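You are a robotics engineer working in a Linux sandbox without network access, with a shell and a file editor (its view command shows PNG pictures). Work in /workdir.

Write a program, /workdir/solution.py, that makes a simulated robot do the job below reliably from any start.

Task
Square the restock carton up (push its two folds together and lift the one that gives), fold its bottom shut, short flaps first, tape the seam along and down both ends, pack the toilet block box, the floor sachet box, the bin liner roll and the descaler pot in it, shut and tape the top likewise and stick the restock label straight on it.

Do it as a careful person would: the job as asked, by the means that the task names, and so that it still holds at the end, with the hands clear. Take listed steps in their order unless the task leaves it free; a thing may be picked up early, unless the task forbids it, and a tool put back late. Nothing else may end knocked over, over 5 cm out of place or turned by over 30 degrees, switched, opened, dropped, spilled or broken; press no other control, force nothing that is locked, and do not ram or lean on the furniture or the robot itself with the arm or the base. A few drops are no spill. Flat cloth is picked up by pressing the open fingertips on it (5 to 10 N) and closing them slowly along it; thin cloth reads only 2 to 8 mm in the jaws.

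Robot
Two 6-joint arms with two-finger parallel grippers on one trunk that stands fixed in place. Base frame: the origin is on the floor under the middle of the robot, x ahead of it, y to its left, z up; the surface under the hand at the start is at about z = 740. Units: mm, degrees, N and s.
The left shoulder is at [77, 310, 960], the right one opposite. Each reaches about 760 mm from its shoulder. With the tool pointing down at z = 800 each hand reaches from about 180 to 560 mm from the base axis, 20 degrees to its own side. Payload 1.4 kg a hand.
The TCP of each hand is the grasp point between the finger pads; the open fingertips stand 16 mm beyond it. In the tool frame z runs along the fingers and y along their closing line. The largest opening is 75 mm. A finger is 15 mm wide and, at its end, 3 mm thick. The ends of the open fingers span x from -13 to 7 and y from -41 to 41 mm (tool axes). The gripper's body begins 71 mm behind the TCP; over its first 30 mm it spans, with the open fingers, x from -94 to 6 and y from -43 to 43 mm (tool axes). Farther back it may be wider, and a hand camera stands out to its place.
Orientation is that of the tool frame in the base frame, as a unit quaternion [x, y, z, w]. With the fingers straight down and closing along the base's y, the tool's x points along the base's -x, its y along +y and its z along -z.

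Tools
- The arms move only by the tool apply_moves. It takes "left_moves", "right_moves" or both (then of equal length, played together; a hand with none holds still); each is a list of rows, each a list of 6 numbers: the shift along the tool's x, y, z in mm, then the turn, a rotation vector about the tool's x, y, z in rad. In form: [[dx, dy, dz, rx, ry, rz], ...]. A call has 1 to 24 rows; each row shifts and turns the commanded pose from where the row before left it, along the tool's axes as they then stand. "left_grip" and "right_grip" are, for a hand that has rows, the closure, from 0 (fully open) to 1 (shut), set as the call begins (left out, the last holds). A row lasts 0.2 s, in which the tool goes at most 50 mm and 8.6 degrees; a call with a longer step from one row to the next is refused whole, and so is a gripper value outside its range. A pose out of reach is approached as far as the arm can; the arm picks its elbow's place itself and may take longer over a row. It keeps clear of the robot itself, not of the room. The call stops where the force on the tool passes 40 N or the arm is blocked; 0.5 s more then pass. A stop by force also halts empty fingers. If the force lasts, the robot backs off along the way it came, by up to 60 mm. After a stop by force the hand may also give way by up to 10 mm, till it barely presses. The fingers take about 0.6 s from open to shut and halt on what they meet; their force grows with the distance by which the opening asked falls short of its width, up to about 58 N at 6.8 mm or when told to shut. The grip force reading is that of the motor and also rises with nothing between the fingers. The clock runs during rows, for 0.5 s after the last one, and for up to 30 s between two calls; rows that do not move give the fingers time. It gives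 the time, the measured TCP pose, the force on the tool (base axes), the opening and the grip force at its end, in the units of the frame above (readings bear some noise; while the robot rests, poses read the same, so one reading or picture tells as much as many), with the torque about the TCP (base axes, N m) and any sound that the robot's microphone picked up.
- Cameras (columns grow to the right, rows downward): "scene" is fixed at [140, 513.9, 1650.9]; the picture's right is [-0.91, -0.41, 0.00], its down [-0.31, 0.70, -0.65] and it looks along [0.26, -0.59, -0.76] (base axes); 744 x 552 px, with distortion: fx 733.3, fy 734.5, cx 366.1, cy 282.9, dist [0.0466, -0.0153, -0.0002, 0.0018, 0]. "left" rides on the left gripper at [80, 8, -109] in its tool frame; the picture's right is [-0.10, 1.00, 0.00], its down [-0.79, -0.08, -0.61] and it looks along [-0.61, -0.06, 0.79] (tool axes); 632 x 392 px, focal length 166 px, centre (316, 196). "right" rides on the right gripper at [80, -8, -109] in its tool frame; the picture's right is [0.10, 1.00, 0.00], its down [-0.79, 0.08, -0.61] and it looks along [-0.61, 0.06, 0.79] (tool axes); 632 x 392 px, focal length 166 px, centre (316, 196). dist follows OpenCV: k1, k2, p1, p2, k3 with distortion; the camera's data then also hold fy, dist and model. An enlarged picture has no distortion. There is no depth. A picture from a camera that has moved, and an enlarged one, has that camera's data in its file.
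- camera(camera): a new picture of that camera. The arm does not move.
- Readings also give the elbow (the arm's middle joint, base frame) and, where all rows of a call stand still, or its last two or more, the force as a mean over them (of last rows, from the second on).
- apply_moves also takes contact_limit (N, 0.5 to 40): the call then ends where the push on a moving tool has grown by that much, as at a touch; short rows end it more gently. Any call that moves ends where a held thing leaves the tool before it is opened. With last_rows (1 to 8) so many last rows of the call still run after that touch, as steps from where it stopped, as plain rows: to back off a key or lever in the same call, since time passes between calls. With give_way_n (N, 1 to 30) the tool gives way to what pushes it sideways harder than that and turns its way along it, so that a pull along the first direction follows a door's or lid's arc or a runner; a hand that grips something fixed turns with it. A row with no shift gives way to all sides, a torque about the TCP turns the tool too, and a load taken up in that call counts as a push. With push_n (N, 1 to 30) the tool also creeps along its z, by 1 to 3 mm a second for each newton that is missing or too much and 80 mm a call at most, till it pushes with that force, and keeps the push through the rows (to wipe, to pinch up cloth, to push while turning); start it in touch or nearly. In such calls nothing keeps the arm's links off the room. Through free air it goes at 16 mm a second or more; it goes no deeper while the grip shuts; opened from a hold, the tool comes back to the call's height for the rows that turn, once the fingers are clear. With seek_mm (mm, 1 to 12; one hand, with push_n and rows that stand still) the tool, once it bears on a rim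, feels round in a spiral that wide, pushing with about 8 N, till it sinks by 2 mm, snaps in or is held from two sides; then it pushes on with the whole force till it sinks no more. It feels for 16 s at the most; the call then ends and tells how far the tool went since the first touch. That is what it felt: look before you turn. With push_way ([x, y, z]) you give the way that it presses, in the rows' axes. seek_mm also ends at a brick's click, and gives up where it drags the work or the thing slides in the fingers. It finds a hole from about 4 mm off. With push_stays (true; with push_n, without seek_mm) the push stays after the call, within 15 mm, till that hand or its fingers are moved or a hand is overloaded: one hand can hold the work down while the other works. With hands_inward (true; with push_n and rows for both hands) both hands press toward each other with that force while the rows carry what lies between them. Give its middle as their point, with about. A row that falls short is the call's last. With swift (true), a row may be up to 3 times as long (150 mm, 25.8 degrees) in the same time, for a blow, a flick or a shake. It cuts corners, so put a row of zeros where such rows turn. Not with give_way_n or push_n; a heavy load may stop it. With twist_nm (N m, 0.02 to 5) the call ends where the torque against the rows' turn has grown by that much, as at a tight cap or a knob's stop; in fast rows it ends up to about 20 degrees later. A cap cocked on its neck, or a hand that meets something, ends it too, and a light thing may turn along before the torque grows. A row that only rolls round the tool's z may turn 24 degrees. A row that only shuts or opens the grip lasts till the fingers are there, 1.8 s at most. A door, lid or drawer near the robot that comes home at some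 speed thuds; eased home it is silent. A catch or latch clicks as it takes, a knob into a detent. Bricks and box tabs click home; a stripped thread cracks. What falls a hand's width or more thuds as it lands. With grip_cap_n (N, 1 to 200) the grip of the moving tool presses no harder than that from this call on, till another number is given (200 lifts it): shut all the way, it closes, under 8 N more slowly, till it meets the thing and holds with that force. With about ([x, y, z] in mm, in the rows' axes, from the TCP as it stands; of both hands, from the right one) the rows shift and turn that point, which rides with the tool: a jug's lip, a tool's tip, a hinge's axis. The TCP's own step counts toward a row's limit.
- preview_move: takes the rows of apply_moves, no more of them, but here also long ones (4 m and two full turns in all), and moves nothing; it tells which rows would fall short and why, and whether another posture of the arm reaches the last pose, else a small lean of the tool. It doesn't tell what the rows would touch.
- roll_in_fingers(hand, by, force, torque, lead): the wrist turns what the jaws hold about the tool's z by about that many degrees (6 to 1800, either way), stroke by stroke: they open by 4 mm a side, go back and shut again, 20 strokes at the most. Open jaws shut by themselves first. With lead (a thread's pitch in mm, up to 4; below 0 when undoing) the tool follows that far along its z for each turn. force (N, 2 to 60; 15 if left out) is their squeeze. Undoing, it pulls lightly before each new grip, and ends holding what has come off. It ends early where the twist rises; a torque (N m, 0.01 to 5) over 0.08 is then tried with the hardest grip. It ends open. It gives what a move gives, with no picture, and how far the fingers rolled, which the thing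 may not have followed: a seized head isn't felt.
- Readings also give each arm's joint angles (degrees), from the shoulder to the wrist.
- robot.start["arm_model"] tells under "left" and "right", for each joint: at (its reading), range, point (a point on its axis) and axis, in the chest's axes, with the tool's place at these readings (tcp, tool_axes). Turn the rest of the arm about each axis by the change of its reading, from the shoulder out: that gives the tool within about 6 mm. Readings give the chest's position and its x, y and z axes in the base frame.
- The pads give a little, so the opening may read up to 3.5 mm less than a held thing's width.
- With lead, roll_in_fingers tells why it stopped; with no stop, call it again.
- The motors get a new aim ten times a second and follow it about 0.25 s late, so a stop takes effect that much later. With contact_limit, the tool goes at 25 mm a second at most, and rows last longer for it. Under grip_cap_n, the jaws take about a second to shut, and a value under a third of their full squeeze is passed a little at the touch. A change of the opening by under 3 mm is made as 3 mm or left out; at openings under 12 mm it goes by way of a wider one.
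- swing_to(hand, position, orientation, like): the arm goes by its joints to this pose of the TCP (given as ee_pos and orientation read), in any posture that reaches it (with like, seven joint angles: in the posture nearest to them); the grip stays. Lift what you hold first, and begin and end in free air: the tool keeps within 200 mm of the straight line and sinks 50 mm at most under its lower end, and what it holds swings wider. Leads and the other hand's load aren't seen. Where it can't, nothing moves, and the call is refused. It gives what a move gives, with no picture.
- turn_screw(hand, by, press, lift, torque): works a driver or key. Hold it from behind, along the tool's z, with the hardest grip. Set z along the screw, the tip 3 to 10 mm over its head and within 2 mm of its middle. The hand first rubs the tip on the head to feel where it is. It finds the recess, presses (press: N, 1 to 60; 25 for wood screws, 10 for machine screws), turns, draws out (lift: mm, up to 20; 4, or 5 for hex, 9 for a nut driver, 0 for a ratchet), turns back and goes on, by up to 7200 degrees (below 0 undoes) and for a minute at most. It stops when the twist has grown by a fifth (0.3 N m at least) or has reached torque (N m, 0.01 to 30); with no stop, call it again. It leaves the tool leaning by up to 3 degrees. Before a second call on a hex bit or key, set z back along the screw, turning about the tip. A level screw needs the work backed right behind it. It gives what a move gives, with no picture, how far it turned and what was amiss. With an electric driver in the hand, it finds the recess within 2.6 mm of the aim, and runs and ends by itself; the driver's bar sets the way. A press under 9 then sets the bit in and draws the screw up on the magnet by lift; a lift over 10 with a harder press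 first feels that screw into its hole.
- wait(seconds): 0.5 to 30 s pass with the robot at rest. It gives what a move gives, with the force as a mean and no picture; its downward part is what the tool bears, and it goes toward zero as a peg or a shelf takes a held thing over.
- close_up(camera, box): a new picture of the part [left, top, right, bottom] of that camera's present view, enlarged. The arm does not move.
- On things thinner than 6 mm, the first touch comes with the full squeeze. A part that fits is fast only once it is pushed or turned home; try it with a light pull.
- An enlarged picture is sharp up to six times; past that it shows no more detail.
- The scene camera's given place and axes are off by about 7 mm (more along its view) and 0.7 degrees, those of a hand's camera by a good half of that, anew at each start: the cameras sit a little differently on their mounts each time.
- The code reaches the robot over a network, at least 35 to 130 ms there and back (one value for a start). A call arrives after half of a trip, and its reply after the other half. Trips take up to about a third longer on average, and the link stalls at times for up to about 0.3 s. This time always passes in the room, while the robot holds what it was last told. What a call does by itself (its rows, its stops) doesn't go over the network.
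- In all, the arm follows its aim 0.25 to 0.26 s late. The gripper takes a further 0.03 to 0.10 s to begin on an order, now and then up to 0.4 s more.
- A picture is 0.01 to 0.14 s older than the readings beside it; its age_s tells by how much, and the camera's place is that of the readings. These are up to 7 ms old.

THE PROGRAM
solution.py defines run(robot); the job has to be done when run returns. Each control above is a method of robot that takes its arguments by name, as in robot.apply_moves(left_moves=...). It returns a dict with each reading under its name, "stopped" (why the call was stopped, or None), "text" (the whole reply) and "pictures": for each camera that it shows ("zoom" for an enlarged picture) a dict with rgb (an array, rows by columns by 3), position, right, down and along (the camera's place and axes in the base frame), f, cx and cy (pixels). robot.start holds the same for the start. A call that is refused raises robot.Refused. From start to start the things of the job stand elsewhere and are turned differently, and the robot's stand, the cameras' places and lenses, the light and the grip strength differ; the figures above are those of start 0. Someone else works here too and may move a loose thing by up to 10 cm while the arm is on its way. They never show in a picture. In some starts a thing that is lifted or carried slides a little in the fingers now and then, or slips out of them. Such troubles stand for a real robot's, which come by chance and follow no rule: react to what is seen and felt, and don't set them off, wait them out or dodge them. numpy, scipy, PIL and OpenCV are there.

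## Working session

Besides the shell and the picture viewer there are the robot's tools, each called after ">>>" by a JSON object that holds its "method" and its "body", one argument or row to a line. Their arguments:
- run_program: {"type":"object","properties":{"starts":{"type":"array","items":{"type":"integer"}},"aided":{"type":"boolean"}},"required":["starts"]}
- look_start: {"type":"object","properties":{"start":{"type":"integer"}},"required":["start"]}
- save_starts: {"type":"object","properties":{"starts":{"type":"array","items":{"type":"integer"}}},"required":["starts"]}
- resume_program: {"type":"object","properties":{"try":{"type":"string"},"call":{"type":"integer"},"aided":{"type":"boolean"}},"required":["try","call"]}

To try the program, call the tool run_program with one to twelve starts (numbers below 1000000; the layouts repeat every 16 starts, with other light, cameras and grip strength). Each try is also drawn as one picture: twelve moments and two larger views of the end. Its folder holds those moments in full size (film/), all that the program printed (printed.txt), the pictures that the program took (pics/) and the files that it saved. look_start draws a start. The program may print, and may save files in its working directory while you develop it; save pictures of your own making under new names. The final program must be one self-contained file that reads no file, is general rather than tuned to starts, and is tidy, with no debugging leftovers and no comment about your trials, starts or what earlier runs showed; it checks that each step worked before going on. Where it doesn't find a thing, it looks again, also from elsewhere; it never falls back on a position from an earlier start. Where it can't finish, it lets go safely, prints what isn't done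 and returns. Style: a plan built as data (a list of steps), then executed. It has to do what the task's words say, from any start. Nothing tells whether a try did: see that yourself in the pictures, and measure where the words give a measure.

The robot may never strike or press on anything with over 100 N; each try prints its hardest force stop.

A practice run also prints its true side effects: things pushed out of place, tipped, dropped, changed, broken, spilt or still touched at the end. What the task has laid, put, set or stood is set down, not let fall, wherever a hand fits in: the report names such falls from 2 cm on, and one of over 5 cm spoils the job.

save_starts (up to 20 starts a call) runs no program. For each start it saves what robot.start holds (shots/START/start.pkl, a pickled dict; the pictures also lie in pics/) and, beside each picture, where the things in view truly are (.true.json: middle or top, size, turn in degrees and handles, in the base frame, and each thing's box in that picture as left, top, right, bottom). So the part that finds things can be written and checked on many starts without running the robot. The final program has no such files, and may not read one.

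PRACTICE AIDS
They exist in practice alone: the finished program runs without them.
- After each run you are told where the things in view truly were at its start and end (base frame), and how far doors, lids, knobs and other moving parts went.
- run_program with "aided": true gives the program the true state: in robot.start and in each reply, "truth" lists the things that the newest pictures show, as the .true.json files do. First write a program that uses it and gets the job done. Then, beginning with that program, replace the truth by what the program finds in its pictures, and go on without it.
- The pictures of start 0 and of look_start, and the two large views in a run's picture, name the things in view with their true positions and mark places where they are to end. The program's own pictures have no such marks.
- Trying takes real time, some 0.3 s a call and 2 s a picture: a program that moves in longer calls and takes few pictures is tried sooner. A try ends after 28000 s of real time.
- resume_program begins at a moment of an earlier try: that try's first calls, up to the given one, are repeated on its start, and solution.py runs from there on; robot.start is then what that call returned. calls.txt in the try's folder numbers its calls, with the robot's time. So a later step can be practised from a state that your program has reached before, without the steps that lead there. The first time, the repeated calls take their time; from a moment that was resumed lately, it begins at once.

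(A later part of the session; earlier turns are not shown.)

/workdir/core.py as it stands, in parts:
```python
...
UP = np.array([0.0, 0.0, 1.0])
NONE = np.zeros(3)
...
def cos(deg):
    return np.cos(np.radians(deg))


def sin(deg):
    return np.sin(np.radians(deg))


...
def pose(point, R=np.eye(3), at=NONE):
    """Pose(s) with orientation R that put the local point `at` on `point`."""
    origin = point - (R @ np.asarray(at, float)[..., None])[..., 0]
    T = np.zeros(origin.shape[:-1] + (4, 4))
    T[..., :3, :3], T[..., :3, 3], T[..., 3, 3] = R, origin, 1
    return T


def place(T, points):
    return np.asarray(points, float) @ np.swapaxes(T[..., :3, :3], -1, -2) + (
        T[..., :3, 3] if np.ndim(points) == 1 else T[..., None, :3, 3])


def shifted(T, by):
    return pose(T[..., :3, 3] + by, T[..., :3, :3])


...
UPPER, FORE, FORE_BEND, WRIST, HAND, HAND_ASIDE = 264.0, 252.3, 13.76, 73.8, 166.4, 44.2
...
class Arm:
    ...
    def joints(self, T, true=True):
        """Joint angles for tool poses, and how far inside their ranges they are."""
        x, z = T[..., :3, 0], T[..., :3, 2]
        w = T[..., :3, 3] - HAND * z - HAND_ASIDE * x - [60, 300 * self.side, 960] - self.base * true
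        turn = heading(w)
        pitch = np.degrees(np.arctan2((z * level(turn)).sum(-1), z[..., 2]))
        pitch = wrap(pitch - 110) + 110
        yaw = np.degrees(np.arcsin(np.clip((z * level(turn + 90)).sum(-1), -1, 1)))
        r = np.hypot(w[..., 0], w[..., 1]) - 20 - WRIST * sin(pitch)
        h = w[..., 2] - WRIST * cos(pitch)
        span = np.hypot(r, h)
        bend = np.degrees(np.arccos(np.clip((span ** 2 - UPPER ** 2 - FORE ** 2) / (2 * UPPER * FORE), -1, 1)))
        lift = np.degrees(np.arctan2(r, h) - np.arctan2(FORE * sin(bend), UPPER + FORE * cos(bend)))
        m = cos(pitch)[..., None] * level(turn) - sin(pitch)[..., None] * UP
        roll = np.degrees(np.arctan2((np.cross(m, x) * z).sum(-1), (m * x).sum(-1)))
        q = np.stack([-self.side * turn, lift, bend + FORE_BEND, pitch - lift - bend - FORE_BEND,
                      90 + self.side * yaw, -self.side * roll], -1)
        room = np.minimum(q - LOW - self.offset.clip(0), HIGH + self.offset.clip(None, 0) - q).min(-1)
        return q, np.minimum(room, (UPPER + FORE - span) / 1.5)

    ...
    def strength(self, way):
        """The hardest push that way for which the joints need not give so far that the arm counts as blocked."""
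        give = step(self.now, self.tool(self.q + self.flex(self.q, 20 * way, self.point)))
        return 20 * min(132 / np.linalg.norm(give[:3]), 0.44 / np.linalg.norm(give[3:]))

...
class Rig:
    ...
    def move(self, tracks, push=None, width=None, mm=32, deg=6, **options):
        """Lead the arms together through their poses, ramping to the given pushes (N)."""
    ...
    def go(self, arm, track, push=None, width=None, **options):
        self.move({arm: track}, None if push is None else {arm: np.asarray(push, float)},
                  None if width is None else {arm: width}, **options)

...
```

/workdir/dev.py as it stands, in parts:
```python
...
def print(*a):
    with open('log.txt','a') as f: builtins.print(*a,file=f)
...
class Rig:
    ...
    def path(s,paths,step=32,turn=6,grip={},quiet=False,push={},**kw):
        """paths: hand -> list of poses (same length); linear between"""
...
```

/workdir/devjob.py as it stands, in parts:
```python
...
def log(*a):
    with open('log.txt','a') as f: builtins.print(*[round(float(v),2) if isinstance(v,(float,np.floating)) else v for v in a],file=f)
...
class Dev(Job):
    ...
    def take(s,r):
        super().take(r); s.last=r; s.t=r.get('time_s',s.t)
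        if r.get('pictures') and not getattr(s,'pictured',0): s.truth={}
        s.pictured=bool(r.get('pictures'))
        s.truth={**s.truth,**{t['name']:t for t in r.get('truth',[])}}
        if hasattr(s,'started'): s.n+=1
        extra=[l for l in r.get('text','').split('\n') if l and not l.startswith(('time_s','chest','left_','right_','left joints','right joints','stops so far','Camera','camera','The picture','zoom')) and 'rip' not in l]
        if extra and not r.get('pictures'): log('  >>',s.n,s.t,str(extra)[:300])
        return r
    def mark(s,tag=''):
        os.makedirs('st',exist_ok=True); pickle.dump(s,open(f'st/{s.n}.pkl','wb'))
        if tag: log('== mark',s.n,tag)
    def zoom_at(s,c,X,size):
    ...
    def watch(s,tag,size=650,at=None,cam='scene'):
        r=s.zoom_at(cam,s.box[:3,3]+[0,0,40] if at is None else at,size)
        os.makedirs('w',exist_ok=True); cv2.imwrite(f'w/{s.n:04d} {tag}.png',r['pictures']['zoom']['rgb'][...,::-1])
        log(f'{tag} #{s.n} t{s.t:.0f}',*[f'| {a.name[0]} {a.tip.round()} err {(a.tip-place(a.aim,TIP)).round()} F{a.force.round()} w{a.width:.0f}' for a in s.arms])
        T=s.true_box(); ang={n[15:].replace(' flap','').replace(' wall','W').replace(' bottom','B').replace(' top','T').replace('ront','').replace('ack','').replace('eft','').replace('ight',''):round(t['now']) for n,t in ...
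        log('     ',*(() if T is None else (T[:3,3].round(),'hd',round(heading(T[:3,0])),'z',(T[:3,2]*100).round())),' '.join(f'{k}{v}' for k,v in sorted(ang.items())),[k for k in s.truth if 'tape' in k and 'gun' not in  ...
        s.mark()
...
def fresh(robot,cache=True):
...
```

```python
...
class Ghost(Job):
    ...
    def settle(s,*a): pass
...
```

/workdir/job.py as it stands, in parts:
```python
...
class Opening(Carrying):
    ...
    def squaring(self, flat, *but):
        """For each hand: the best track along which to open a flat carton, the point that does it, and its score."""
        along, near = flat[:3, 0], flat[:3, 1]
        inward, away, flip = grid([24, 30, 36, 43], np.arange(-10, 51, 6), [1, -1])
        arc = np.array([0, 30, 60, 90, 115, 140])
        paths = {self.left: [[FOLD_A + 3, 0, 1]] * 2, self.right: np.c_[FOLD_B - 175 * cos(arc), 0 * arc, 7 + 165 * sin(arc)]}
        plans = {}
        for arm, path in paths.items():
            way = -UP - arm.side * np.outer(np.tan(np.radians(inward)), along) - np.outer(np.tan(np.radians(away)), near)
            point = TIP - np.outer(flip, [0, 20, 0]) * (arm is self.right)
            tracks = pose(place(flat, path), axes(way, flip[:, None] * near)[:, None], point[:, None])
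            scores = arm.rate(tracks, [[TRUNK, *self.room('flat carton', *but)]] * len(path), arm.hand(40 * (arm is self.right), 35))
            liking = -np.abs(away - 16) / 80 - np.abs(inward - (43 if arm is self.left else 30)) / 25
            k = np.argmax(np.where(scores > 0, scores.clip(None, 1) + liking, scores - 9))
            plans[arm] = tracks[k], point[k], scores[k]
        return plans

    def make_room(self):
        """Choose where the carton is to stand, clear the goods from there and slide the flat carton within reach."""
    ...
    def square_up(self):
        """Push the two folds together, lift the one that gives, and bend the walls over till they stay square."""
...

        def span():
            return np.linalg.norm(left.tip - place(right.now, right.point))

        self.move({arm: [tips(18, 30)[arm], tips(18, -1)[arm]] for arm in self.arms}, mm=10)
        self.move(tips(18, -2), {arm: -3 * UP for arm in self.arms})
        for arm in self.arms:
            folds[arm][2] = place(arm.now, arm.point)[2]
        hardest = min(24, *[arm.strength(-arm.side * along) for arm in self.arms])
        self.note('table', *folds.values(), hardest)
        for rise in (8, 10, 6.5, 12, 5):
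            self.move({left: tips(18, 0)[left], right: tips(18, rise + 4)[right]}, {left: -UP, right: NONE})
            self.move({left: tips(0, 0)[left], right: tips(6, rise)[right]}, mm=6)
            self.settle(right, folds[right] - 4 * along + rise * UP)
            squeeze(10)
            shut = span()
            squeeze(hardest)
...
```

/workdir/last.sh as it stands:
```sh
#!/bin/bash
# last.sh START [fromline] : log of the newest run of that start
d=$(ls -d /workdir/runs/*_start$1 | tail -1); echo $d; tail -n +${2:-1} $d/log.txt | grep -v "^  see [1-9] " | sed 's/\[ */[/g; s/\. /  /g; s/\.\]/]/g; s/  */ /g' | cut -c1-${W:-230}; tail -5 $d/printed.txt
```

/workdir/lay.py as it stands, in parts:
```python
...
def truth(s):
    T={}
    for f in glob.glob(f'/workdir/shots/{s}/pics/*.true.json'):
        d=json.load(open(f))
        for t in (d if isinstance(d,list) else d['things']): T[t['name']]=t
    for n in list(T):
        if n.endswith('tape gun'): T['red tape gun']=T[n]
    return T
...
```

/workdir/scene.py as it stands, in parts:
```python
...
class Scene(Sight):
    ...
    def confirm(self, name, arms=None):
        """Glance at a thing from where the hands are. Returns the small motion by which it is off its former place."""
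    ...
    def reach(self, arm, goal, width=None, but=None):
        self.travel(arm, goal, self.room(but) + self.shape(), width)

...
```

View /workdir/runs/055_start2/film.png

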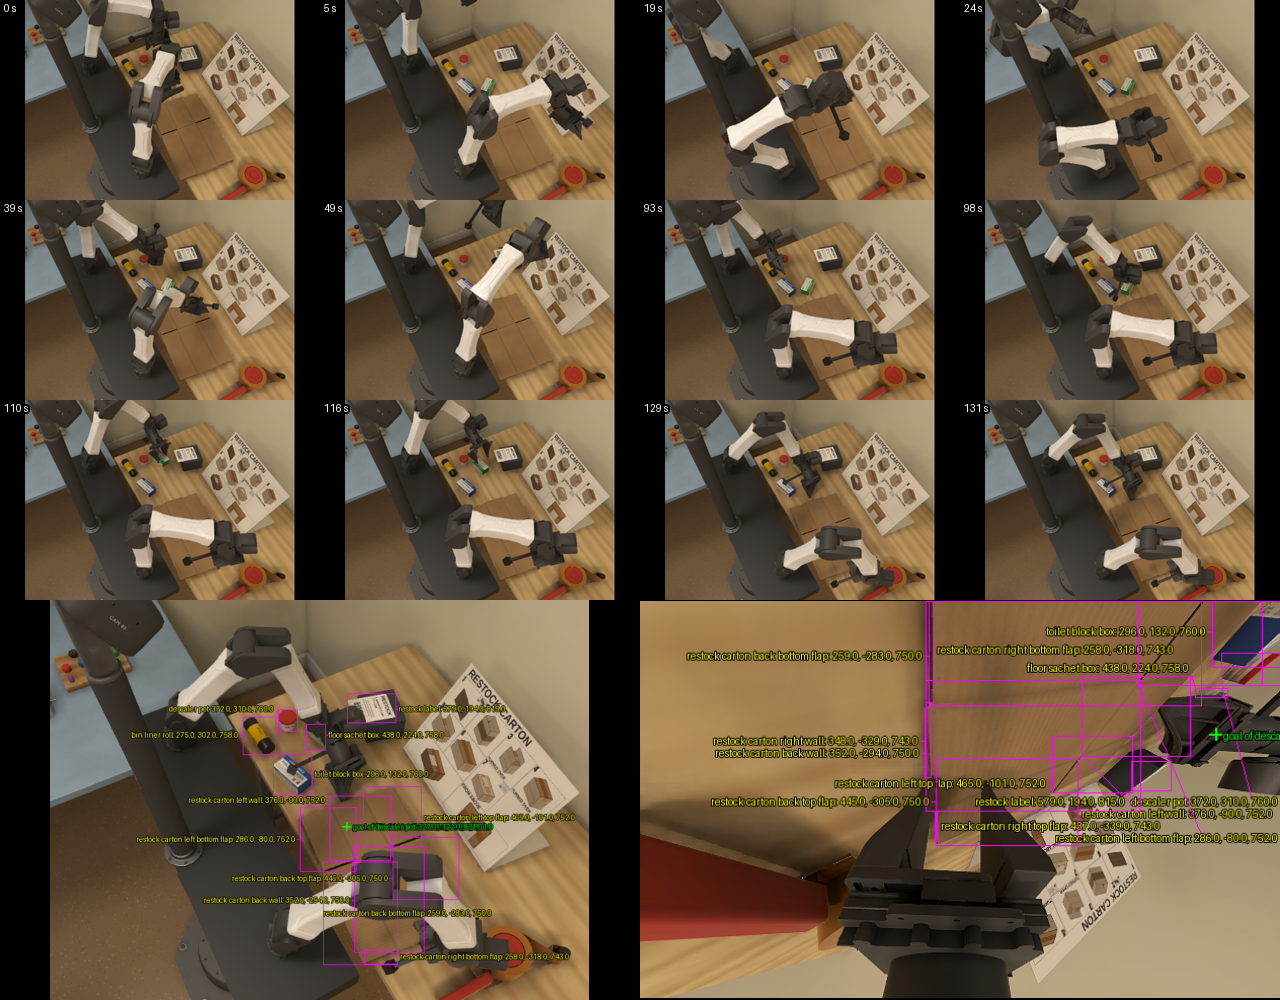

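View /workdir/runs/055_start1/film.png

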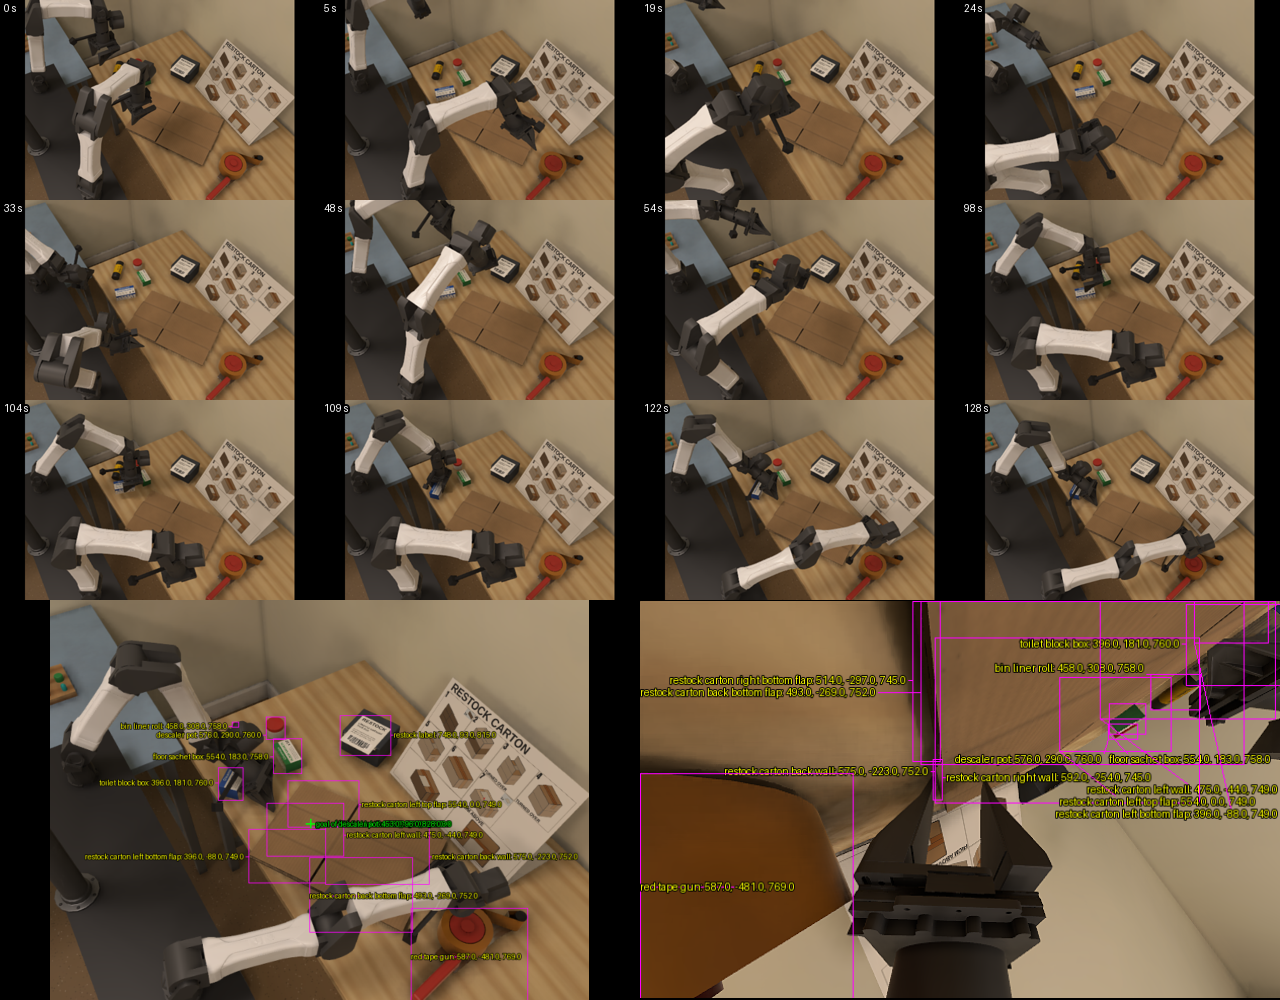

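```bash
cd /workdir && ls runs/055_start2 runs/055_start2/film; tail -8 runs/055_start2/calls.txt | cut -c1-600; cat runs/054_start0/log.txt | sed -n 10,30p | cut -c1-200
```

```text
runs/055_start2:
calls.txt
film
film.png
log.txt
pics
printed.txt
see
solution.py
st
w

runs/055_start2/film:
00_0s.png
01_5s.png
02_19s.png
03_24s.png
04_39s.png
05_49s.png
06_93s.png
07_98s.png
08_110s.png
09_116s.png
10_129s.png
11_131s.png
67 122.9 s close_up
68 125.6 s apply_moves
69 126.5 s apply_moves
70 127.3 s apply_moves
71 128.6 s apply_moves
72 129.3 s apply_moves
73 130.2 s apply_moves
74 131.2 s apply_moves
stock 54.9 cpu 27.95
== mark 48 stock
   square left score 1.63 26 14 1
   square right score 1.92 20 14 1
   table [421.8 -13.2 743. ] [ 418.1 -427.1  746.7]
in 8 #56 t97 | l [421.  -4. 744.] err [-1.  9.  1.] F[-2.  4.  4.] w0 | r [ 418. -412.  761.] err [-2.  0. -2.] F[ 3. -2. -4.] w40
      [ 420. -243.  721.] hd 90 z [100.  -0.  -0.] bB0 bT0 bW178 lB0 lT0 lW2 rB0 rT0 rW2 
squeezed #59 t100 | l [422. -22. 750.] err [ 0. -9.  6.] F[-4. 22.  3.] w0 | r [ 417. -399.  765.] err [-3. 14.  1.] F[  3. -23.  -1.] w42
      [ 420. -202.  715.] hd 90 z [100.  -0.  -0.] bB0 bT0 bW178 fB0 fT0 lB0 lT0 lW2 
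   [-1.4  9.7 10.5] 403.27 395.37
lifted #62 t104 | l [421. -18. 746.] err [-1. -5.  3.] F[-0.  9.  2.] w0 | r [ 417. -381.  840.] err [-2.  7. -2.] F[-2. -7. -1.] w40
      [ 423. -207.  778.] hd 87 z [100.  -1.  -9.] bB0 bT0 bW151 fB0 fT0 lB0 lT0 lW29 rB0 
   403.27 391.85
square #64 t108 | l [421. -16. 744.] err [-1. -3.  1.] F[-1.  2.  4.] w0 | r [ 421. -238.  926.] err [1. 6. 9.] F[ 1. -2.  7.] w40
      [ 425. -137.  830.] hd 90 z [100.  -1.   0.] bB0 bT0 bW90 fB0 fT0 lB0 lT0 lW90 rB0 
pressed #67 t112 | l [421. 136. 913.] err [-2. -1. -0.] F[-4.  1. -2.] w0 | r [ 421. -240.  926.] err [1. 4. 8.] F[ 1.  0. 15.] w40
      [ 425. -137.  828.] hd 90 z [100.  -1.  -0.] bB0 bT0 bW90 fB0 fT0 lB0 lT0 lW90 rB0 
over #69 t116 | l [422. 137. 914.] err [-2. -0.  1.] F[-1.  0. -2.] w0 | r [ 418. -148.  876.] err [ -3. -25.  20.] F[ -2. -10.  22.] w40
      [ 420. -114.  786.] hd 91 z [100.   2.   0.] bB0 bT0 bW45 fB0 fT0 lW135 rB0 rT0 rW135 
free #72 t123 | l [422. 137. 914.] err [-1. -0.  1.] F[-0. -1. -3.] w0 | r [ 417. -318.  970.] err [-2.  1. -2.] F[-8.  4. -4.] w40
      [ 421. -188.  827.] hd 91 z [100.   2.  -1.] bB0 bT0 bW98 fB0 lB0 lT0 lW82 rB0 
```

```bash
cd /workdir && python3 - <<'E'
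s=open('devjob.py').read()
s=s.replace("""        if extra and not r.get('pictures'): log(""","""        if not r.get('pictures') and hasattr(s,'started'):
            with open('all.txt','a') as f: builtins.print(s.n,s.t,*[f'| {a.name[0]} {place(a.now,a.point).round()} e{(place(a.now,a.point)-place(a.aim,a.point)).round()} P{np.round(a.push)} F{a.force.round()} w{a.width:.0f} q{a.q.round()}' for a in s.arms if a.name+'_ee_pos' in r and a.aim is not None],file=f)
        if extra and not r.get('pictures'): log(""")
open('devjob.py','w').write(s)
E
cat > all.sh <<'E'
#!/bin/bash
# all.sh START first last : per-call readings of the newest run
d=$(ls -d /workdir/runs/*_start$1 | tail -1); awk -v a=$2 -v b=$3 '$1>=a && $1<=b' $d/all.txt | sed 's/\[ */[/g; s/\. /  /g; s/\.\]/]/g; s/  */ /g; s/-0\b/0/g'
E
chmod +x all.sh
cat > solution.py <<'E'
import sys; sys.path.insert(0,'/workdir')
from devjob import *
@guard
def run(robot):
    j=fresh(robot); j.mark('stock')
    j.make_room()
    real=robot.apply_moves
    class R:
        def __getattr__(s,k): return getattr(robot,k)
        def apply_moves(s,**k):
            n=len(k.get('left_moves') or k.get('right_moves'))
            if max(a.tip[2] for a in j.arms)>790: return real(**k)
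            for i in range(n):
                r=real(**{q:(v[i:i+1] if q.endswith('moves') else v) for q,v in k.items()})
                if r['stopped']: return r
                if i<n-1: j.take(r)
            return r
    j.robot=R()
    j.square_up()
E
```

```text
(no output)
```

>>> {"method": "run_program", "body": {
  "starts": [1,2],
  "aided": true
}}

```text
start 1: the program ran to its end; ended at 86 s after 59 calls; force stops 0; side effects: none; picture: runs/056_start1/film.png
truly, at the start (base frame, mm): restock carton middle [494.0, -76.0, 742.0], turned -60.0 degrees; toilet block box middle [417.0, 139.0, 760.0], turned -17.0 degrees; restock carton inside top [456.0, -98.0, 828.0], turned -60.0 degrees; floor sachet box middle [554.0, 183.0, 758.0], turned 84.0 degrees; bin liner roll middle [458.0, 308.0, 758.0], turned -130.0 degrees; descaler pot middle [576.0, 290.0, 760.0], turned 150.0 degrees; restock label middle [748.0, 93.0, 815.0], turned -67.0 degrees; restock carton left bottom flap middle [399.0, -90.0, 749.0], turned to 0.0 degrees (shut 90.0, open 0.0); restock carton front bottom flap middle [413.0, -123.0, 742.0], turned to 0.0 degrees (shut 90.0, open 0.0); restock carton left wall middle [477.0, -46.0, 749.0], turned to 2.0 degrees (shut 90.0, open 0.0); restock carton back bottom flap middle [497.0, -270.0, 752.0], turned to 0.0 degrees (shut 90.0, open 0.0); restock carton left top flap middle [555.0, -1.0, 749.0], turned to 0.0 degrees (shut 90.0, open 0.0); restock carton back wall middle [578.0, -224.0, 752.0], turned to 178.0 degrees (shut 90.0, open 0.0); restock carton front top flap middle [576.0, -30.0, 742.0], turned to 0.0 degrees (shut 90.0, open 0.0); restock carton back top flap middle [660.0,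 -177.0, 752.0], turned to 0.0 degrees (shut 90.0, open 0.0)
truly, at the end (base frame, mm): restock carton middle [498.0, -83.0, 742.0], turned -61.0 degrees; toilet block box middle [394.0, 179.0, 760.0], turned 41.0 degrees; restock carton inside top [459.0, -105.0, 828.0], turned -61.0 degrees; floor sachet box middle [554.0, 183.0, 758.0], turned 84.0 degrees; bin liner roll middle [458.0, 308.0, 758.0], turned -130.0 degrees; descaler pot middle [576.0, 290.0, 760.0], turned 150.0 degrees; restock label middle [748.0, 93.0, 815.0], turned -67.0 degrees; restock carton back bottom flap middle [500.0, -277.0, 752.0], turned to 0.0 degrees (shut 90.0, open 0.0); restock carton back wall middle [582.0, -231.0, 752.0], turned to 178.0 degrees (shut 90.0, open 0.0); red tape gun middle [587.0, -486.0, 769.0], turned 8.0 degrees; restock carton left bottom flap middle [402.0, -97.0, 749.0], turned to 0.0 degrees (shut 90.0, open 0.0); restock carton left wall middle [481.0, -53.0, 749.0], turned to 2.0 degrees (shut 90.0, open 0.0); restock carton front bottom flap middle [416.0, -130.0, 742.0], turned to 0.0 degrees (shut 90.0, open 0.0); restock carton back top flap middle [663.0, -185.0, 752.0], turned to 0.0 degrees (shut 90.0, open 0.0); restock carton left top flap middle [559.0, -9.0, 749.0], turned to 0.0 degrees (shut 90.0, open 0.0); restock carton front top flap middle [580.0, -37.0, 742.0], turned to 0.0 degrees (shut 90.0, open 0.0)
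truly, parts that move: restock carton left bottom flap turns from 90 (shut) to 0 (open) degrees: 0 at the start, 0 to 0 on the way, 0 at the end; restock carton front bottom flap turns from 90 (shut) to 0 (open) degrees: 0 at the start, 0 to 0 on the way, 0 at the end; restock carton left wall turns from 90 (shut) to 0 (open) degrees: 2 at the start, 2 to 2 on the way, 2 at the end; restock carton back bottom flap turns from 90 (shut) to 0 (open) degrees: 0 at the start, 0 to 0 on the way, 0 at the end; restock carton left top flap turns from 90 (shut) to 0 (open) degrees: 0 at the start, 0 to 0 on the way, 0 at the end; restock carton back wall turns from 90 (shut) to 0 (open) degrees: 178 at the start, 178 to 178 on the way, 178 at the end; restock carton front top flap turns from 90 (shut) to 0 (open) degrees: 0 at the start, 0 to 0 on the way, 0 at the end; restock carton back top flap turns from 90 (shut) to 0 (open) degrees: 0 at the start, 0 to 0 on the way, 0 at the end

start 2: the program ran to its end; ended at 83 s after 58 calls; force stops 0; side effects: none; picture: runs/056_start2/film.png
truly, at the start (base frame, mm): restock carton middle [373.0, -120.0, 742.0], turned -97.0 degrees; toilet block box middle [296.0, 132.0, 760.0], turned -75.0 degrees; restock carton inside top [329.0, -114.0, 828.0], turned -97.0 degrees; floor sachet box middle [403.0, 83.0, 758.0], turned -142.0 degrees; bin liner roll middle [275.0, 302.0, 758.0], turned -86.0 degrees; descaler pot middle [372.0, 310.0, 760.0], turned 21.0 degrees; restock label middle [579.0, 194.0, 815.0], turned -105.0 degrees; restock carton left bottom flap middle [288.0, -74.0, 749.0], turned to 0.0 degrees (shut 90.0, open 0.0); restock carton front bottom flap middle [280.0, -108.0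, 742.0], turned to 0.0 degrees (shut 90.0, open 0.0); restock carton left wall middle [378.0, -85.0, 749.0], turned to 2.0 degrees (shut 90.0, open 0.0); restock carton back bottom flap middle [258.0, -277.0, 752.0], turned to 0.0 degrees (shut 90.0, open 0.0); label feeder middle [604.0, 187.0, 777.0], turned -105.0 degrees; restock carton left top flap middle [467.0, -97.0, 749.0], turned to 0.0 degrees (shut 90.0, open 0.0); restock carton front top flap middle [466.0, -132.0, 742.0], turned to 0.0 degrees (shut 90.0, open 0.0); restock carton back wall middle [352.0, -288.0, 752.0], turned to 178.0 degrees (shut 90.0, open 0.0); restock carton right bottom flap middle [258.0, -312.0, 745.0], turned to -0.0 degrees (shut 90.0, open 0.0)
truly, at the end (base frame, mm): restock carton middle [356.0, -175.0, 742.0], turned -95.0 degrees; toilet block box middle [296.0, 132.0, 760.0], turned -75.0 degrees; restock carton inside top [311.0, -171.0, 828.0], turned -95.0 degrees; floor sachet box middle [439.0, 224.0, 758.0], turned 100.0 degrees; bin liner roll middle [275.0, 302.0, 758.0], turned -86.0 degrees; descaler pot middle [372.0, 310.0, 760.0], turned 21.0 degrees; restock label middle [579.0, 194.0, 815.0], turned -105.0 degrees; restock carton left top flap middle [448.0, -147.0, 749.0], turned to 0.1 degrees (shut 90.0, open 0.0); restock carton left wall middle [358.0, -139.0, 749.0], turned to 2.0 degrees (shut 90.0, open 0.0); carton leaflet middle [696.0, -142.0, 873.0], turned -95.0 degrees; restock carton front top flap middle [449.0, -182.0, 742.0], turned to -0.0 degrees (shut 90.0, open 0.0); label feeder middle [604.0, 187.0, 777.0], turned -105.0 degrees; restock carton back wall middle [342.0, -344.0, 752.0], turned to 178.0 degrees (shut 90.0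, open 0.0); restock carton front bottom flap middle [262.0, -167.0, 742.0], turned to 0.0 degrees (shut 90.0, open 0.0); restock carton back bottom flap middle [248.0, -336.0, 752.0], turned to 0.0 degrees (shut 90.0, open 0.0); restock carton left bottom flap middle [269.0, -132.0, 749.0], turned to 0.1 degrees (shut 90.0, open 0.0)
truly, parts that move: restock carton left bottom flap turns from 90 (shut) to 0 (open) degrees: 0 at the start, 0 to 0.1 on the way, 0.1 at the end; restock carton front bottom flap turns from 90 (shut) to 0 (open) degrees: 0 at the start, 0 to 0 on the way, 0 at the end; restock carton left wall turns from 90 (shut) to 0 (open) degrees: 2 at the start, 2 to 2 on the way, 2 at the end; restock carton back bottom flap turns from 90 (shut) to 0 (open) degrees: 0 at the start, 0 to 0 on the way, 0 at the end; restock carton left top flap turns from 90 (shut) to 0 (open) degrees: 0 at the start, 0 to 0.1 on the way, 0.1 at the end; restock carton front top flap turns from 90 (shut) to 0 (open) degrees: 0 at the start, 0 to 0 on the way, -0 at the end; restock carton back wall turns from 90 (shut) to 0 (open) degrees: 178 at the start, 178 to 178 on the way, 178 at the end; restock carton right bottom flap turns from 90 (shut) to 0 (open) degrees: -0 at the start, -0 to -0 on the way, -0 at the end
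```

```bash
cd /workdir; ./last.sh 1 | tail -12; ./all.sh 1 20 60; ./last.sh 2 | tail -12;  ./all.sh 2 22 60
```

```text
 try: f(robot)
 ~^^^^^^^
 File "solution.py", line 19, in run
 j.square_up()
 ~~~~~~~~~~~^^
 File "/workdir/job.py", line 142, in square_up
 self.look('carton', 50, 15)
 ~~~~~~~~~^^^^^^^^^^^^^^^^^^
 File "/workdir/scene.py", line 64, in look
 raise Failed(f'the {name} is not to be found')
core.Failed: the carton is not to be found

20 34.1 | l [447 54 747] e[-1 0 6] P[0 0 0] F[-5 3 8] w0 q[23 41 129 -32 74 62] | r [646 -347 759] e[3 5 18] P[0 0 0] F[0 1 6] w40 q[-16 77 36 50 42 -27]
21 35.0 | l [447 54 746] e[-2 0 6] P[0 0 -3] F[-6 4 10] w0 q[23 41 129 -32 73 62] | r [647 -347 758] e[3 5 18] P[0 0 -3] F[6 -2 8] w39 q[-16 77 36 50 42 -26]
22 35.8 | l [447 55 747] e[-1 1 1] P[0 0 -1] F[-2 2 4] w0 q[23 41 129 -32 73 62] | r [645 -347 760] e[2 5 -10] P[0 0 0] F[3 1 1] w40 q[-16 77 36 51 42 -27]
23 36.6 | l [447 53 748] e[-2 0 2] P[0 0 -1] F[0 0 -3] w0 q[23 40 129 -31 73 62] | r [643 -349 777] e[0 3 7] P[0 0 0] F[-7 4 0] w40 q[-16 76 35 54 42 -27]
24 37.4 | l [447 53 747] e[-9 15 1] P[0 0 -1] F[-6 7 6] w0 q[23 41 129 -30 73 62] | r [639 -346 766] e[1 -5 0] P[0 0 0] F[14 -6 -3] w40 q[-15 75 38 51 43 -26]
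25 38.2 | l [447 52 746] e[-9 15 0] P[0 0 -1] F[-8 10 12] w0 q[23 41 128 -29 73 63] | r [637 -345 764] e[-1 -4 -2] P[0 0 0] F[-3 0 -1] w40 q[-15 74 41 50 43 -26]
26 39.0 | l [447 52 746] e[-9 14 0] P[0 0 -1] F[-11 12 13] w0 q[23 41 127 -28 73 63] | r [637 -343 762] e[-1 -2 -4] P[0 0 0] F[8 -4 -1] w40 q[-15 74 42 49 43 -26]
27 39.7 | l [449 51 746] e[-7 13 0] P[0 0 -1] F[-8 12 12] w0 q[23 41 127 -26 74 64] | r [636 -340 761] e[-2 1 -4] P[0 0 0] F[8 -3 -2] w40 q[-15 73 43 48 43 -26]
28 40.6 | l [449 51 746] e[-7 13 0] P[0 0 -1] F[-6 12 11] w0 q[23 41 127 -26 74 64] | r [636 -339 766] e[-3 1 -5] P[0 0 0] F[-1 0 -2] w40 q[-15 73 43 48 43 -26]
29 41.4 | l [449 51 746] e[-7 13 0] P[0 0 -1] F[-8 11 13] w0 q[23 41 127 -27 74 64] | r [638 -340 768] e[-3 0 -3] P[0 0 0] F[4 -2 -1] w40 q[-15 73 43 48 44 -25]
30 42.2 | l [457 30 753] e[0 -7 7] P[4 -9 -2] F[-3 2 7] w0 q[26 41 125 -29 75 64] | r [634 -327 771] e[-6 13 1] P[-4 9 0] F[3 -1 1] w40 q[-14 73 42 51 43 -25]
31 43.1 | l [463 24 760] e[6 -13 14] P[4 -9 -2] F[-1 2 3] w0 q[26 41 125 -31 75 65] | r [621 -313 764] e[-20 27 -7] P[-4 9 0] F[-3 1 -1] w40 q[-13 73 43 52 41 -24]
32 43.9 | l [467 17 766] e[11 -21 20] P[4 -9 -2] F[-2 3 2] w0 q[27 41 124 -33 75 65] | r [612 -298 764] e[-28 43 -7] P[-4 9 0] F[-1 -1 -1] w40 q[-12 73 44 53 40 -24]
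33 44.7 | l [473 9 775] e[16 -28 28] P[4 -9 -2] F[-3 0 2] w0 q[27 41 124 -35 74 65] | r [606 -283 770] e[-34 57 -1] P[-4 9 0] F[1 -1 1] w40 q[-11 73 43 56 38 -23]
34 45.5 | l [478 1 785] e[22 -37 39] P[8 -17 -2] F[-2 1 1] w0 q[27 41 123 -36 73 65] | r [597 -266 773] e[-43 74 3] P[-8 17 0] F[-8 2 2] w40 q[-10 73 44 58 36 -22]
35 46.2 | l [483 -9 797] e[26 -47 51] P[8 -17 -2] F[-1 1 -2] w0 q[28 41 122 -38 73 66] | r [588 -252 777] e[-53 89 6] P[-8 17 0] F[0 0 2] w40 q[-9 74 43 60 34 -22]
36 47.2 | l [487 -20 810] e[30 -58 64] P[8 -17 -2] F[-1 1 -1] w0 q[28 41 121 -40 72 66] | r [576 -236 778] e[-65 104 8] P[-8 17 0] F[6 -3 0] w40 q[-8 74 44 63 32 -21]
37 49.0 | l [487 -20 810] e[30 -58 64] P[8 -17 -2] F[-1 1 -1] w0 q[28 41 121 -40 72 66] | r [575 -236 787] e[-66 105 1] P[-8 17 0] F[2 -1 -1] w40 q[-8 73 43 64 32 -21]
38 51.6 | l [477 1 783] e[20 -37 37] P[4 -9 -2] F[1 -2 1] w0 q[27 41 123 -35 74 66] | r [582 -257 832] e[-44 61 -15] P[-4 9 -2] F[13 -3 -2] w40 q[-9 62 52 59 39 -20]
40 55.3 | l [462 23 755] e[5 -15 9] P[1 -3 -2] F[0 -2 2] w0 q[26 42 124 -31 75 65] | r [545 -179 900] e[-20 10 -18] P[-1 3 -3] F[6 0 0] w40 q[3 35 83 37 49 -5]
41 56.8 | l [462 24 755] e[6 -14 9] P[0 0 0] F[0 -1 2] w0 q[26 42 124 -31 75 65] | r [530 -196 873] e[-36 -7 -45] P[0 1 -12] F[3 -1 1] w40 q[3 35 86 39 55 -5]
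42 59.0 | l [399 154 916] e[-1 -1 0] P[0 0 0] F[0 -2 -3] w0 q[8 -4 136 12 64 49] | r [530 -197 872] e[-36 -8 -46] P[0 1 -12] F[1 0 1] w40 q[3 35 86 39 55 -5]
44 63.5 | l [399 154 916] e[-1 0 0] P[0 0 0] F[0 -1 -3] w0 q[8 -4 136 11 64 49] | r [493 -90 832] e[-19 -11 -26] P[0 0 -5] F[0 0 2] w40 q[18 31 106 10 61 10]
46 68.8 | l [400 154 916] e[0 0 0] P[0 0 0] F[0 -1 -2] w0 q[7 -4 135 11 64 49] | r [570 -214 908] e[-6 -3 -11] P[0 0 -2] F[-10 1 -1] w40 q[-1 37 78 39 50 -8]
47 71.0 | l [400 154 917] e[0 0 1] P[0 0 0] F[0 -2 -2] w0 q[7 -4 135 11 64 49] | r [596 -257 974] e[-1 0 -1] P[0 0 0] F[-11 3 -3] w40 q[-6 43 52 60 47 -14]
48 74.2 | l [400 155 917] e[0 0 1] P[0 0 0] F[0 0 -3] w0 q[7 -4 135 11 64 49] | r [535 -195 1073] e[1 -2 -3] P[0 0 0] F[4 -2 1] w40 q[-5 33 54 70 47 38]
51 76.5 | l [443 62 1052] e[0 0 -2] P[0 0 0] F[-6 2 -2] w0 q[13 1 122 -6 44 64] | r [535 -195 1073] e[1 -2 -3] P[0 0 0] F[6 -2 3] w40 q[-5 33 54 70 47 38]
54 81.6 | l [443 61 1053] e[0 0 -1] P[0 0 0] F[-4 1 -1] w0 q[13 1 122 -6 44 64] | r [501 -323 1027] e[0 -1 -2] P[0 0 0] F[0 -1 -2] w40 q[-11 19 73 64 63 -33]
57 85.7 | l [407 -41 1088] e[1 0 -1] P[0 0 0] F[0 2 -5] w0 q[49 -4 109 17 108 95] | r [501 -324 1027] e[0 -2 -2] P[0 0 0] F[4 -1 1] w40 q[-11 19 73 64 63 -33]
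 try: f(robot)
 ~^^^^^^^
 File "solution.py", line 19, in run
 j.square_up()
 ~~~~~~~~~~~^^
 File "/workdir/job.py", line 142, in square_up
 self.look('carton', 50, 15)
 ~~~~~~~~~^^^^^^^^^^^^^^^^^^
 File "/workdir/scene.py", line 64, in look
 raise Failed(f'the {name} is not to be found')
core.Failed: the carton is not to be found

22 37.3 | l [386 17 746] e[-1 18 1] P[0 0 -1] F[1 6 2] w0 q[23 46 112 -3 53 30] | r [340 -425 755] e[-1 -7 1] P[0 0 0] F[3 -4 -2] w40 q[-35 35 116 32 58 -26]
23 38.1 | l [387 16 746] e[-1 17 1] P[0 0 -1] F[-5 9 8] w0 q[24 46 112 -3 53 31] | r [339 -420 753] e[-2 -2 0] P[0 0 0] F[2 -2 -1] w40 q[-35 35 117 31 58 -25]
24 38.9 | l [388 15 745] e[0 15 1] P[0 0 -1] F[-4 11 9] w0 q[24 46 111 -3 54 32] | r [341 -416 753] e[0 2 -1] P[0 0 0] F[3 -4 -2] w40 q[-34 34 118 30 58 -24]
25 39.7 | l [388 14 746] e[0 15 1] P[0 0 -1] F[-4 10 9] w0 q[24 46 111 -3 54 32] | r [340 -416 753] e[-2 3 -2] P[0 0 0] F[0 -2 -2] w40 q[-34 34 118 30 58 -24]
26 40.5 | l [388 14 746] e[0 15 1] P[0 0 -1] F[-4 10 9] w0 q[24 46 111 -3 54 32] | r [343 -418 755] e[0 1 0] P[0 0 0] F[0 -2 -2] w40 q[-34 34 117 31 58 -24]
27 41.5 | l [385 -4 746] e[-3 -3 1] P[-1 -10 -2] F[-1 3 3] w0 q[27 46 111 -5 55 32] | r [341 -410 758] e[-1 9 2] P[1 10 0] F[2 -4 -2] w40 q[-33 34 117 32 57 -24]
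28 42.2 | l [385 -5 746] e[-3 -4 2] P[-1 -10 -2] F[-3 6 3] w0 q[27 46 111 -5 55 32] | r [341 -409 758] e[-2 10 3] P[1 10 0] F[1 -5 -1] w40 q[-33 35 117 32 57 -24]
29 43.0 | l [384 -5 746] e[-4 -5 2] P[-1 -10 -2] F[-3 9 6] w0 q[27 46 111 -6 54 32] | r [341 -408 759] e[-2 11 3] P[1 10 0] F[1 -8 -2] w40 q[-33 34 116 33 56 -23]
30 43.9 | l [385 -6 747] e[-3 -5 3] P[-1 -10 -2] F[2 8 2] w0 q[27 46 111 -6 54 32] | r [341 -407 759] e[-2 12 3] P[1 10 0] F[-3 -8 -2] w41 q[-33 34 117 33 56 -23]
31 44.7 | l [384 -6 747] e[-3 -6 3] P[-2 -21 -2] F[-2 12 2] w0 q[27 46 111 -6 54 32] | r [341 -406 759] e[-2 13 4] P[2 21 0] F[-3 -8 0] w41 q[-33 34 117 33 56 -23]
32 45.6 | l [371 -37 760] e[-17 -36 15] P[-2 -21 -2] F[-3 2 2] w0 q[30 46 111 -9 51 34] | r [329 -356 776] e[-14 63 21] P[2 21 0] F[-1 1 2] w40 q[-31 34 118 39 48 -21]
33 46.5 | l [370 -43 766] e[-18 -42 21] P[-2 -21 -2] F[-3 1 2] w0 q[30 46 110 -10 49 34] | r [325 -344 782] e[-18 75 27] P[2 21 0] F[1 -1 1] w40 q[-30 35 118 41 46 -21]
34 47.3 | l [368 -50 771] e[-20 -49 27] P[-2 -21 -2] F[-2 3 1] w0 q[31 46 110 -11 48 35] | r [322 -335 786] e[-21 83 30] P[2 21 0] F[0 -2 1] w40 q[-30 35 118 42 44 -20]
35 48.1 | l [363 -57 776] e[-25 -56 31] P[-2 -21 -2] F[0 0 -1] w0 q[32 46 110 -11 46 35] | r [318 -325 791] e[-25 94 35] P[2 21 0] F[1 -2 0] w40 q[-29 35 118 44 42 -20]
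36 49.9 | l [363 -57 776] e[-25 -56 31] P[-2 -21 -2] F[-1 1 1] w0 q[32 46 110 -11 46 35] | r [314 -322 802] e[-28 96 30] P[2 21 0] F[-2 1 -1] w40 q[-29 33 118 46 42 -20]
37 52.5 | l [381 -35 763] e[-7 -35 18] P[-1 -10 -2] F[1 0 1] w0 q[29 46 110 -9 51 34] | r [331 -346 842] e[-13 46 8] P[1 10 -2] F[-1 0 -2] w40 q[-28 21 117 48 50 -18]
39 56.3 | l [386 -13 746] e[-1 -12 2] P[0 -3 -2] F[2 0 2] w0 q[27 47 110 -7 54 33] | r [353 -243 903] e[-6 9 -2] P[0 3 -3] F[4 -2 1] w40 q[-3 5 119 41 60 11]
40 57.7 | l [388 -11 746] e[0 -10 2] P[0 0 0] F[-1 -2 0] w0 q[27 47 110 -7 54 33] | r [341 -257 885] e[-18 -5 -20] P[0 1 -12] F[1 1 2] w40 q[-4 6 121 42 65 10]
41 59.9 | l [402 128 912] e[-1 0 -3] P[0 0 0] F[-3 -1 -3] w0 q[7 22 103 42 48 9] | r [341 -257 885] e[-18 -5 -21] P[0 1 -12] F[0 0 1] w40 q[-4 6 121 42 65 10]
43 64.5 | l [402 128 912] e[0 0 -3] P[0 0 0] F[1 0 -2] w0 q[7 22 103 42 48 9] | r [358 -139 830] e[-16 -10 -16] P[0 0 -5] F[-1 -1 2] w40 q[18 16 124 19 71 32]
45 69.6 | l [402 129 912] e[0 0 -2] P[0 0 0] F[0 0 -2] w0 q[7 22 103 42 48 9] | r [352 -276 902] e[-5 -1 -5] P[0 0 -2] F[-6 3 -1] w40 q[-9 5 118 45 61 5]
46 71.8 | l [402 129 913] e[0 0 -2] P[0 0 0] F[0 0 -1] w0 q[7 22 103 42 48 9] | r [350 -324 960] e[-2 0 -2] P[0 0 0] F[-3 3 -2] w40 q[-18 5 105 63 59 -5]
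47 73.1 | l [402 129 913] e[0 0 -2] P[0 0 0] F[1 0 -2] w0 q[7 22 103 42 48 9] | r [346 -344 969] e[-3 1 -1] P[0 0 0] F[-6 4 -3] w40 q[-20 7 100 67 67 -14]
50 76.4 | l [337 72 943] e[-1 0 -2] P[0 0 0] F[2 0 -2] w0 q[17 18 102 55 55 51] | r [346 -344 969] e[-3 0 -1] P[0 0 0] F[-3 3 -1] w40 q[-20 7 100 67 67 -14]
53 79.4 | l [470 -15 1026] e[0 0 -3] P[0 0 0] F[-7 3 -2] w0 q[21 28 79 43 51 97] | r [346 -345 969] e[-3 0 -1] P[0 0 0] F[-3 2 -2] w40 q[-20 7 100 67 67 -14]
56 82.7 | l [470 -15 1026] e[0 0 -3] P[0 0 0] F[-5 2 -2] w0 q[21 28 79 42 51 97] | r [324 -228 1092] e[-1 -2 1] P[0 0 0] F[1 -2 1] w40 q[-13 -19 108 61 50 35]
```

```bash
cd /workdir && python3 - <<'E'
s=open('core.py').read()
s=s.replace("return q, np.minimum(room, (UPPER + FORE - span) / 1.5)","return q, np.minimum(room, np.minimum(bend - 24, 30 * (UPPER + FORE - span)))")
s=s.replace("np.minimum(room, np.minimum(bend - 24, 30 * (UPPER + FORE - span)))","np.minimum(room, bend - 24)")
open('core.py','w').write(s)
s=open('job.py').read()
s=s.replace("paths = {self.left: [[FOLD_A + 3, 0, 1]] * 2, self.right: np.c_[FOLD_B - 175 * cos(arc), 0 * arc, 7 + 165 * sin(arc)]}","paths = {self.left: [[FOLD_A + 12, 0, 1], [FOLD_A - 5, 0, 1]],\n                 self.right: np.r_[[[FOLD_C - 22, 0, 0]], np.c_[FOLD_B - 175 * cos(arc), 0 * arc, 7 + 165 * sin(arc)]]}")
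open('job.py','w').write(s)
E
cat > solution.py <<'E'
import sys; sys.path.insert(0,'/workdir')
from devjob import *
@guard
def run(robot):
    self=j=fresh(robot); j.mark('stock')
    j.make_room()
    left,right=self.arms
    plans = self.squaring(self.at['flat carton'])
    for arm, (track, _, _) in plans.items():
        self.reach(arm, shifted(track[0], 70 * UP), 40 * (arm is right))
        log(arm.name,track[0,:3,2]*100,track[0,:3,0]*100)
    self.confirm('flat carton')
    flat, right.point = self.at['flat carton'], plans[right][1]
    along, turns = flat[:3, 0], {arm: track[0, :3, :3] for arm, (track, _, _) in plans.items()}
    def at(arm): return place(arm.now,arm.point)
    def to(arm,p): return pose(p,turns[arm],arm.point)
    def span(): return (at(left)-at(right))@along
    def st():
        j.zoom_at('scene',flat[:3,3]-85*along,700); g=lambda n,k:(j.truth.get('restock carton'+n) or {}).get(k)
        return [g(' left wall','now'),g(' back wall','now'),g('','centre'),(g(' back wall','centre') or [0]*3)[2]]
    spots={left:place(flat,[FOLD_A+10,0,0]),right:place(flat,[FOLD_C-16,0,0])}
    self.move({arm:[to(arm,p+25*UP),to(arm,p+8*UP)] for arm,p in spots.items()},mm=10)
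    self.move({arm:to(arm,p) for arm,p in spots.items()},{arm:-2*UP for arm in self.arms},mm=3)
    spots={arm:at(arm) for arm in self.arms}
    log('table',*spots.values(),'strength',[arm.strength(-arm.side*along) for arm in self.arms])
    self.move({left:to(left,spots[left]),right:to(right,spots[right]+7*UP)},{left:-8*UP,right:NONE})
    z0=spots[right][2]
    p=spots[left]-414*along; p[2]=z0+6
    self.go(right,to(right,p),mm=4)
    self.go(right,to(right,p+3*along),push=3*along,mm=4)
    log('home',at(right)-p,span(),st())
    c=at(right)-1.5*along
    hardest=min(27,*[arm.strength(-arm.side*along) for arm in self.arms])
    for rise in (4,5,6,7,8,9,10,3,2,6,7):
        c[2]=z0+rise
        self.move({left:left.aim,right:to(right,c-5*along)},{left:-8*UP,right:NONE},mm=3)
        self.settle(right,c-3*along)
        h0=at(right)[2]-z0
        self.go(right,shifted(right.aim,5*along),mm=2)
        h1=at(right)[2]-z0
        self.move({left:left.aim,right:right.aim},{left:-4*along-8*UP,right:4*along})
        h2=at(right)[2]-z0; s0=span()
        j.watch(f'r{rise}',60,right.tip-0*UP if 0 else at(right),'right')
        if rise==4: j.watch(f'l{rise}',60,left.tip,'left')
        self.move({left:left.aim,right:to(right,at(right)-1.5*along+1*UP)},{left:-9*along-8*UP,right:9*along})
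        self.go(right,shifted(right.aim,10*UP),mm=3)
        out=[]
        for F in (12,15,18,21,24,27):
            if F>hardest+1.5: break
            self.move({left:left.aim,right:right.aim},{left:-F*along-8*UP,right:F*along})
            S=st(); out.append((F,round(s0-span(),1),round(at(right)[2]-z0),S[0] or (S[1] and 180-S[1]),S[3]))
            if out[-1][3] and out[-1][3]>3.5 or out[-1][1]>25: break
        log('RISE',rise,np.round([h0,h1,h2],1),round(s0,1),out,'L',at(left)-spots[left])
        self.move({left:left.aim,right:right.aim},{left:-4*along-8*UP,right:4*along})
        self.go(right,to(right,c),mm=4)
        if out[-1][1]>25: break
E
```

```text
(no output)
```

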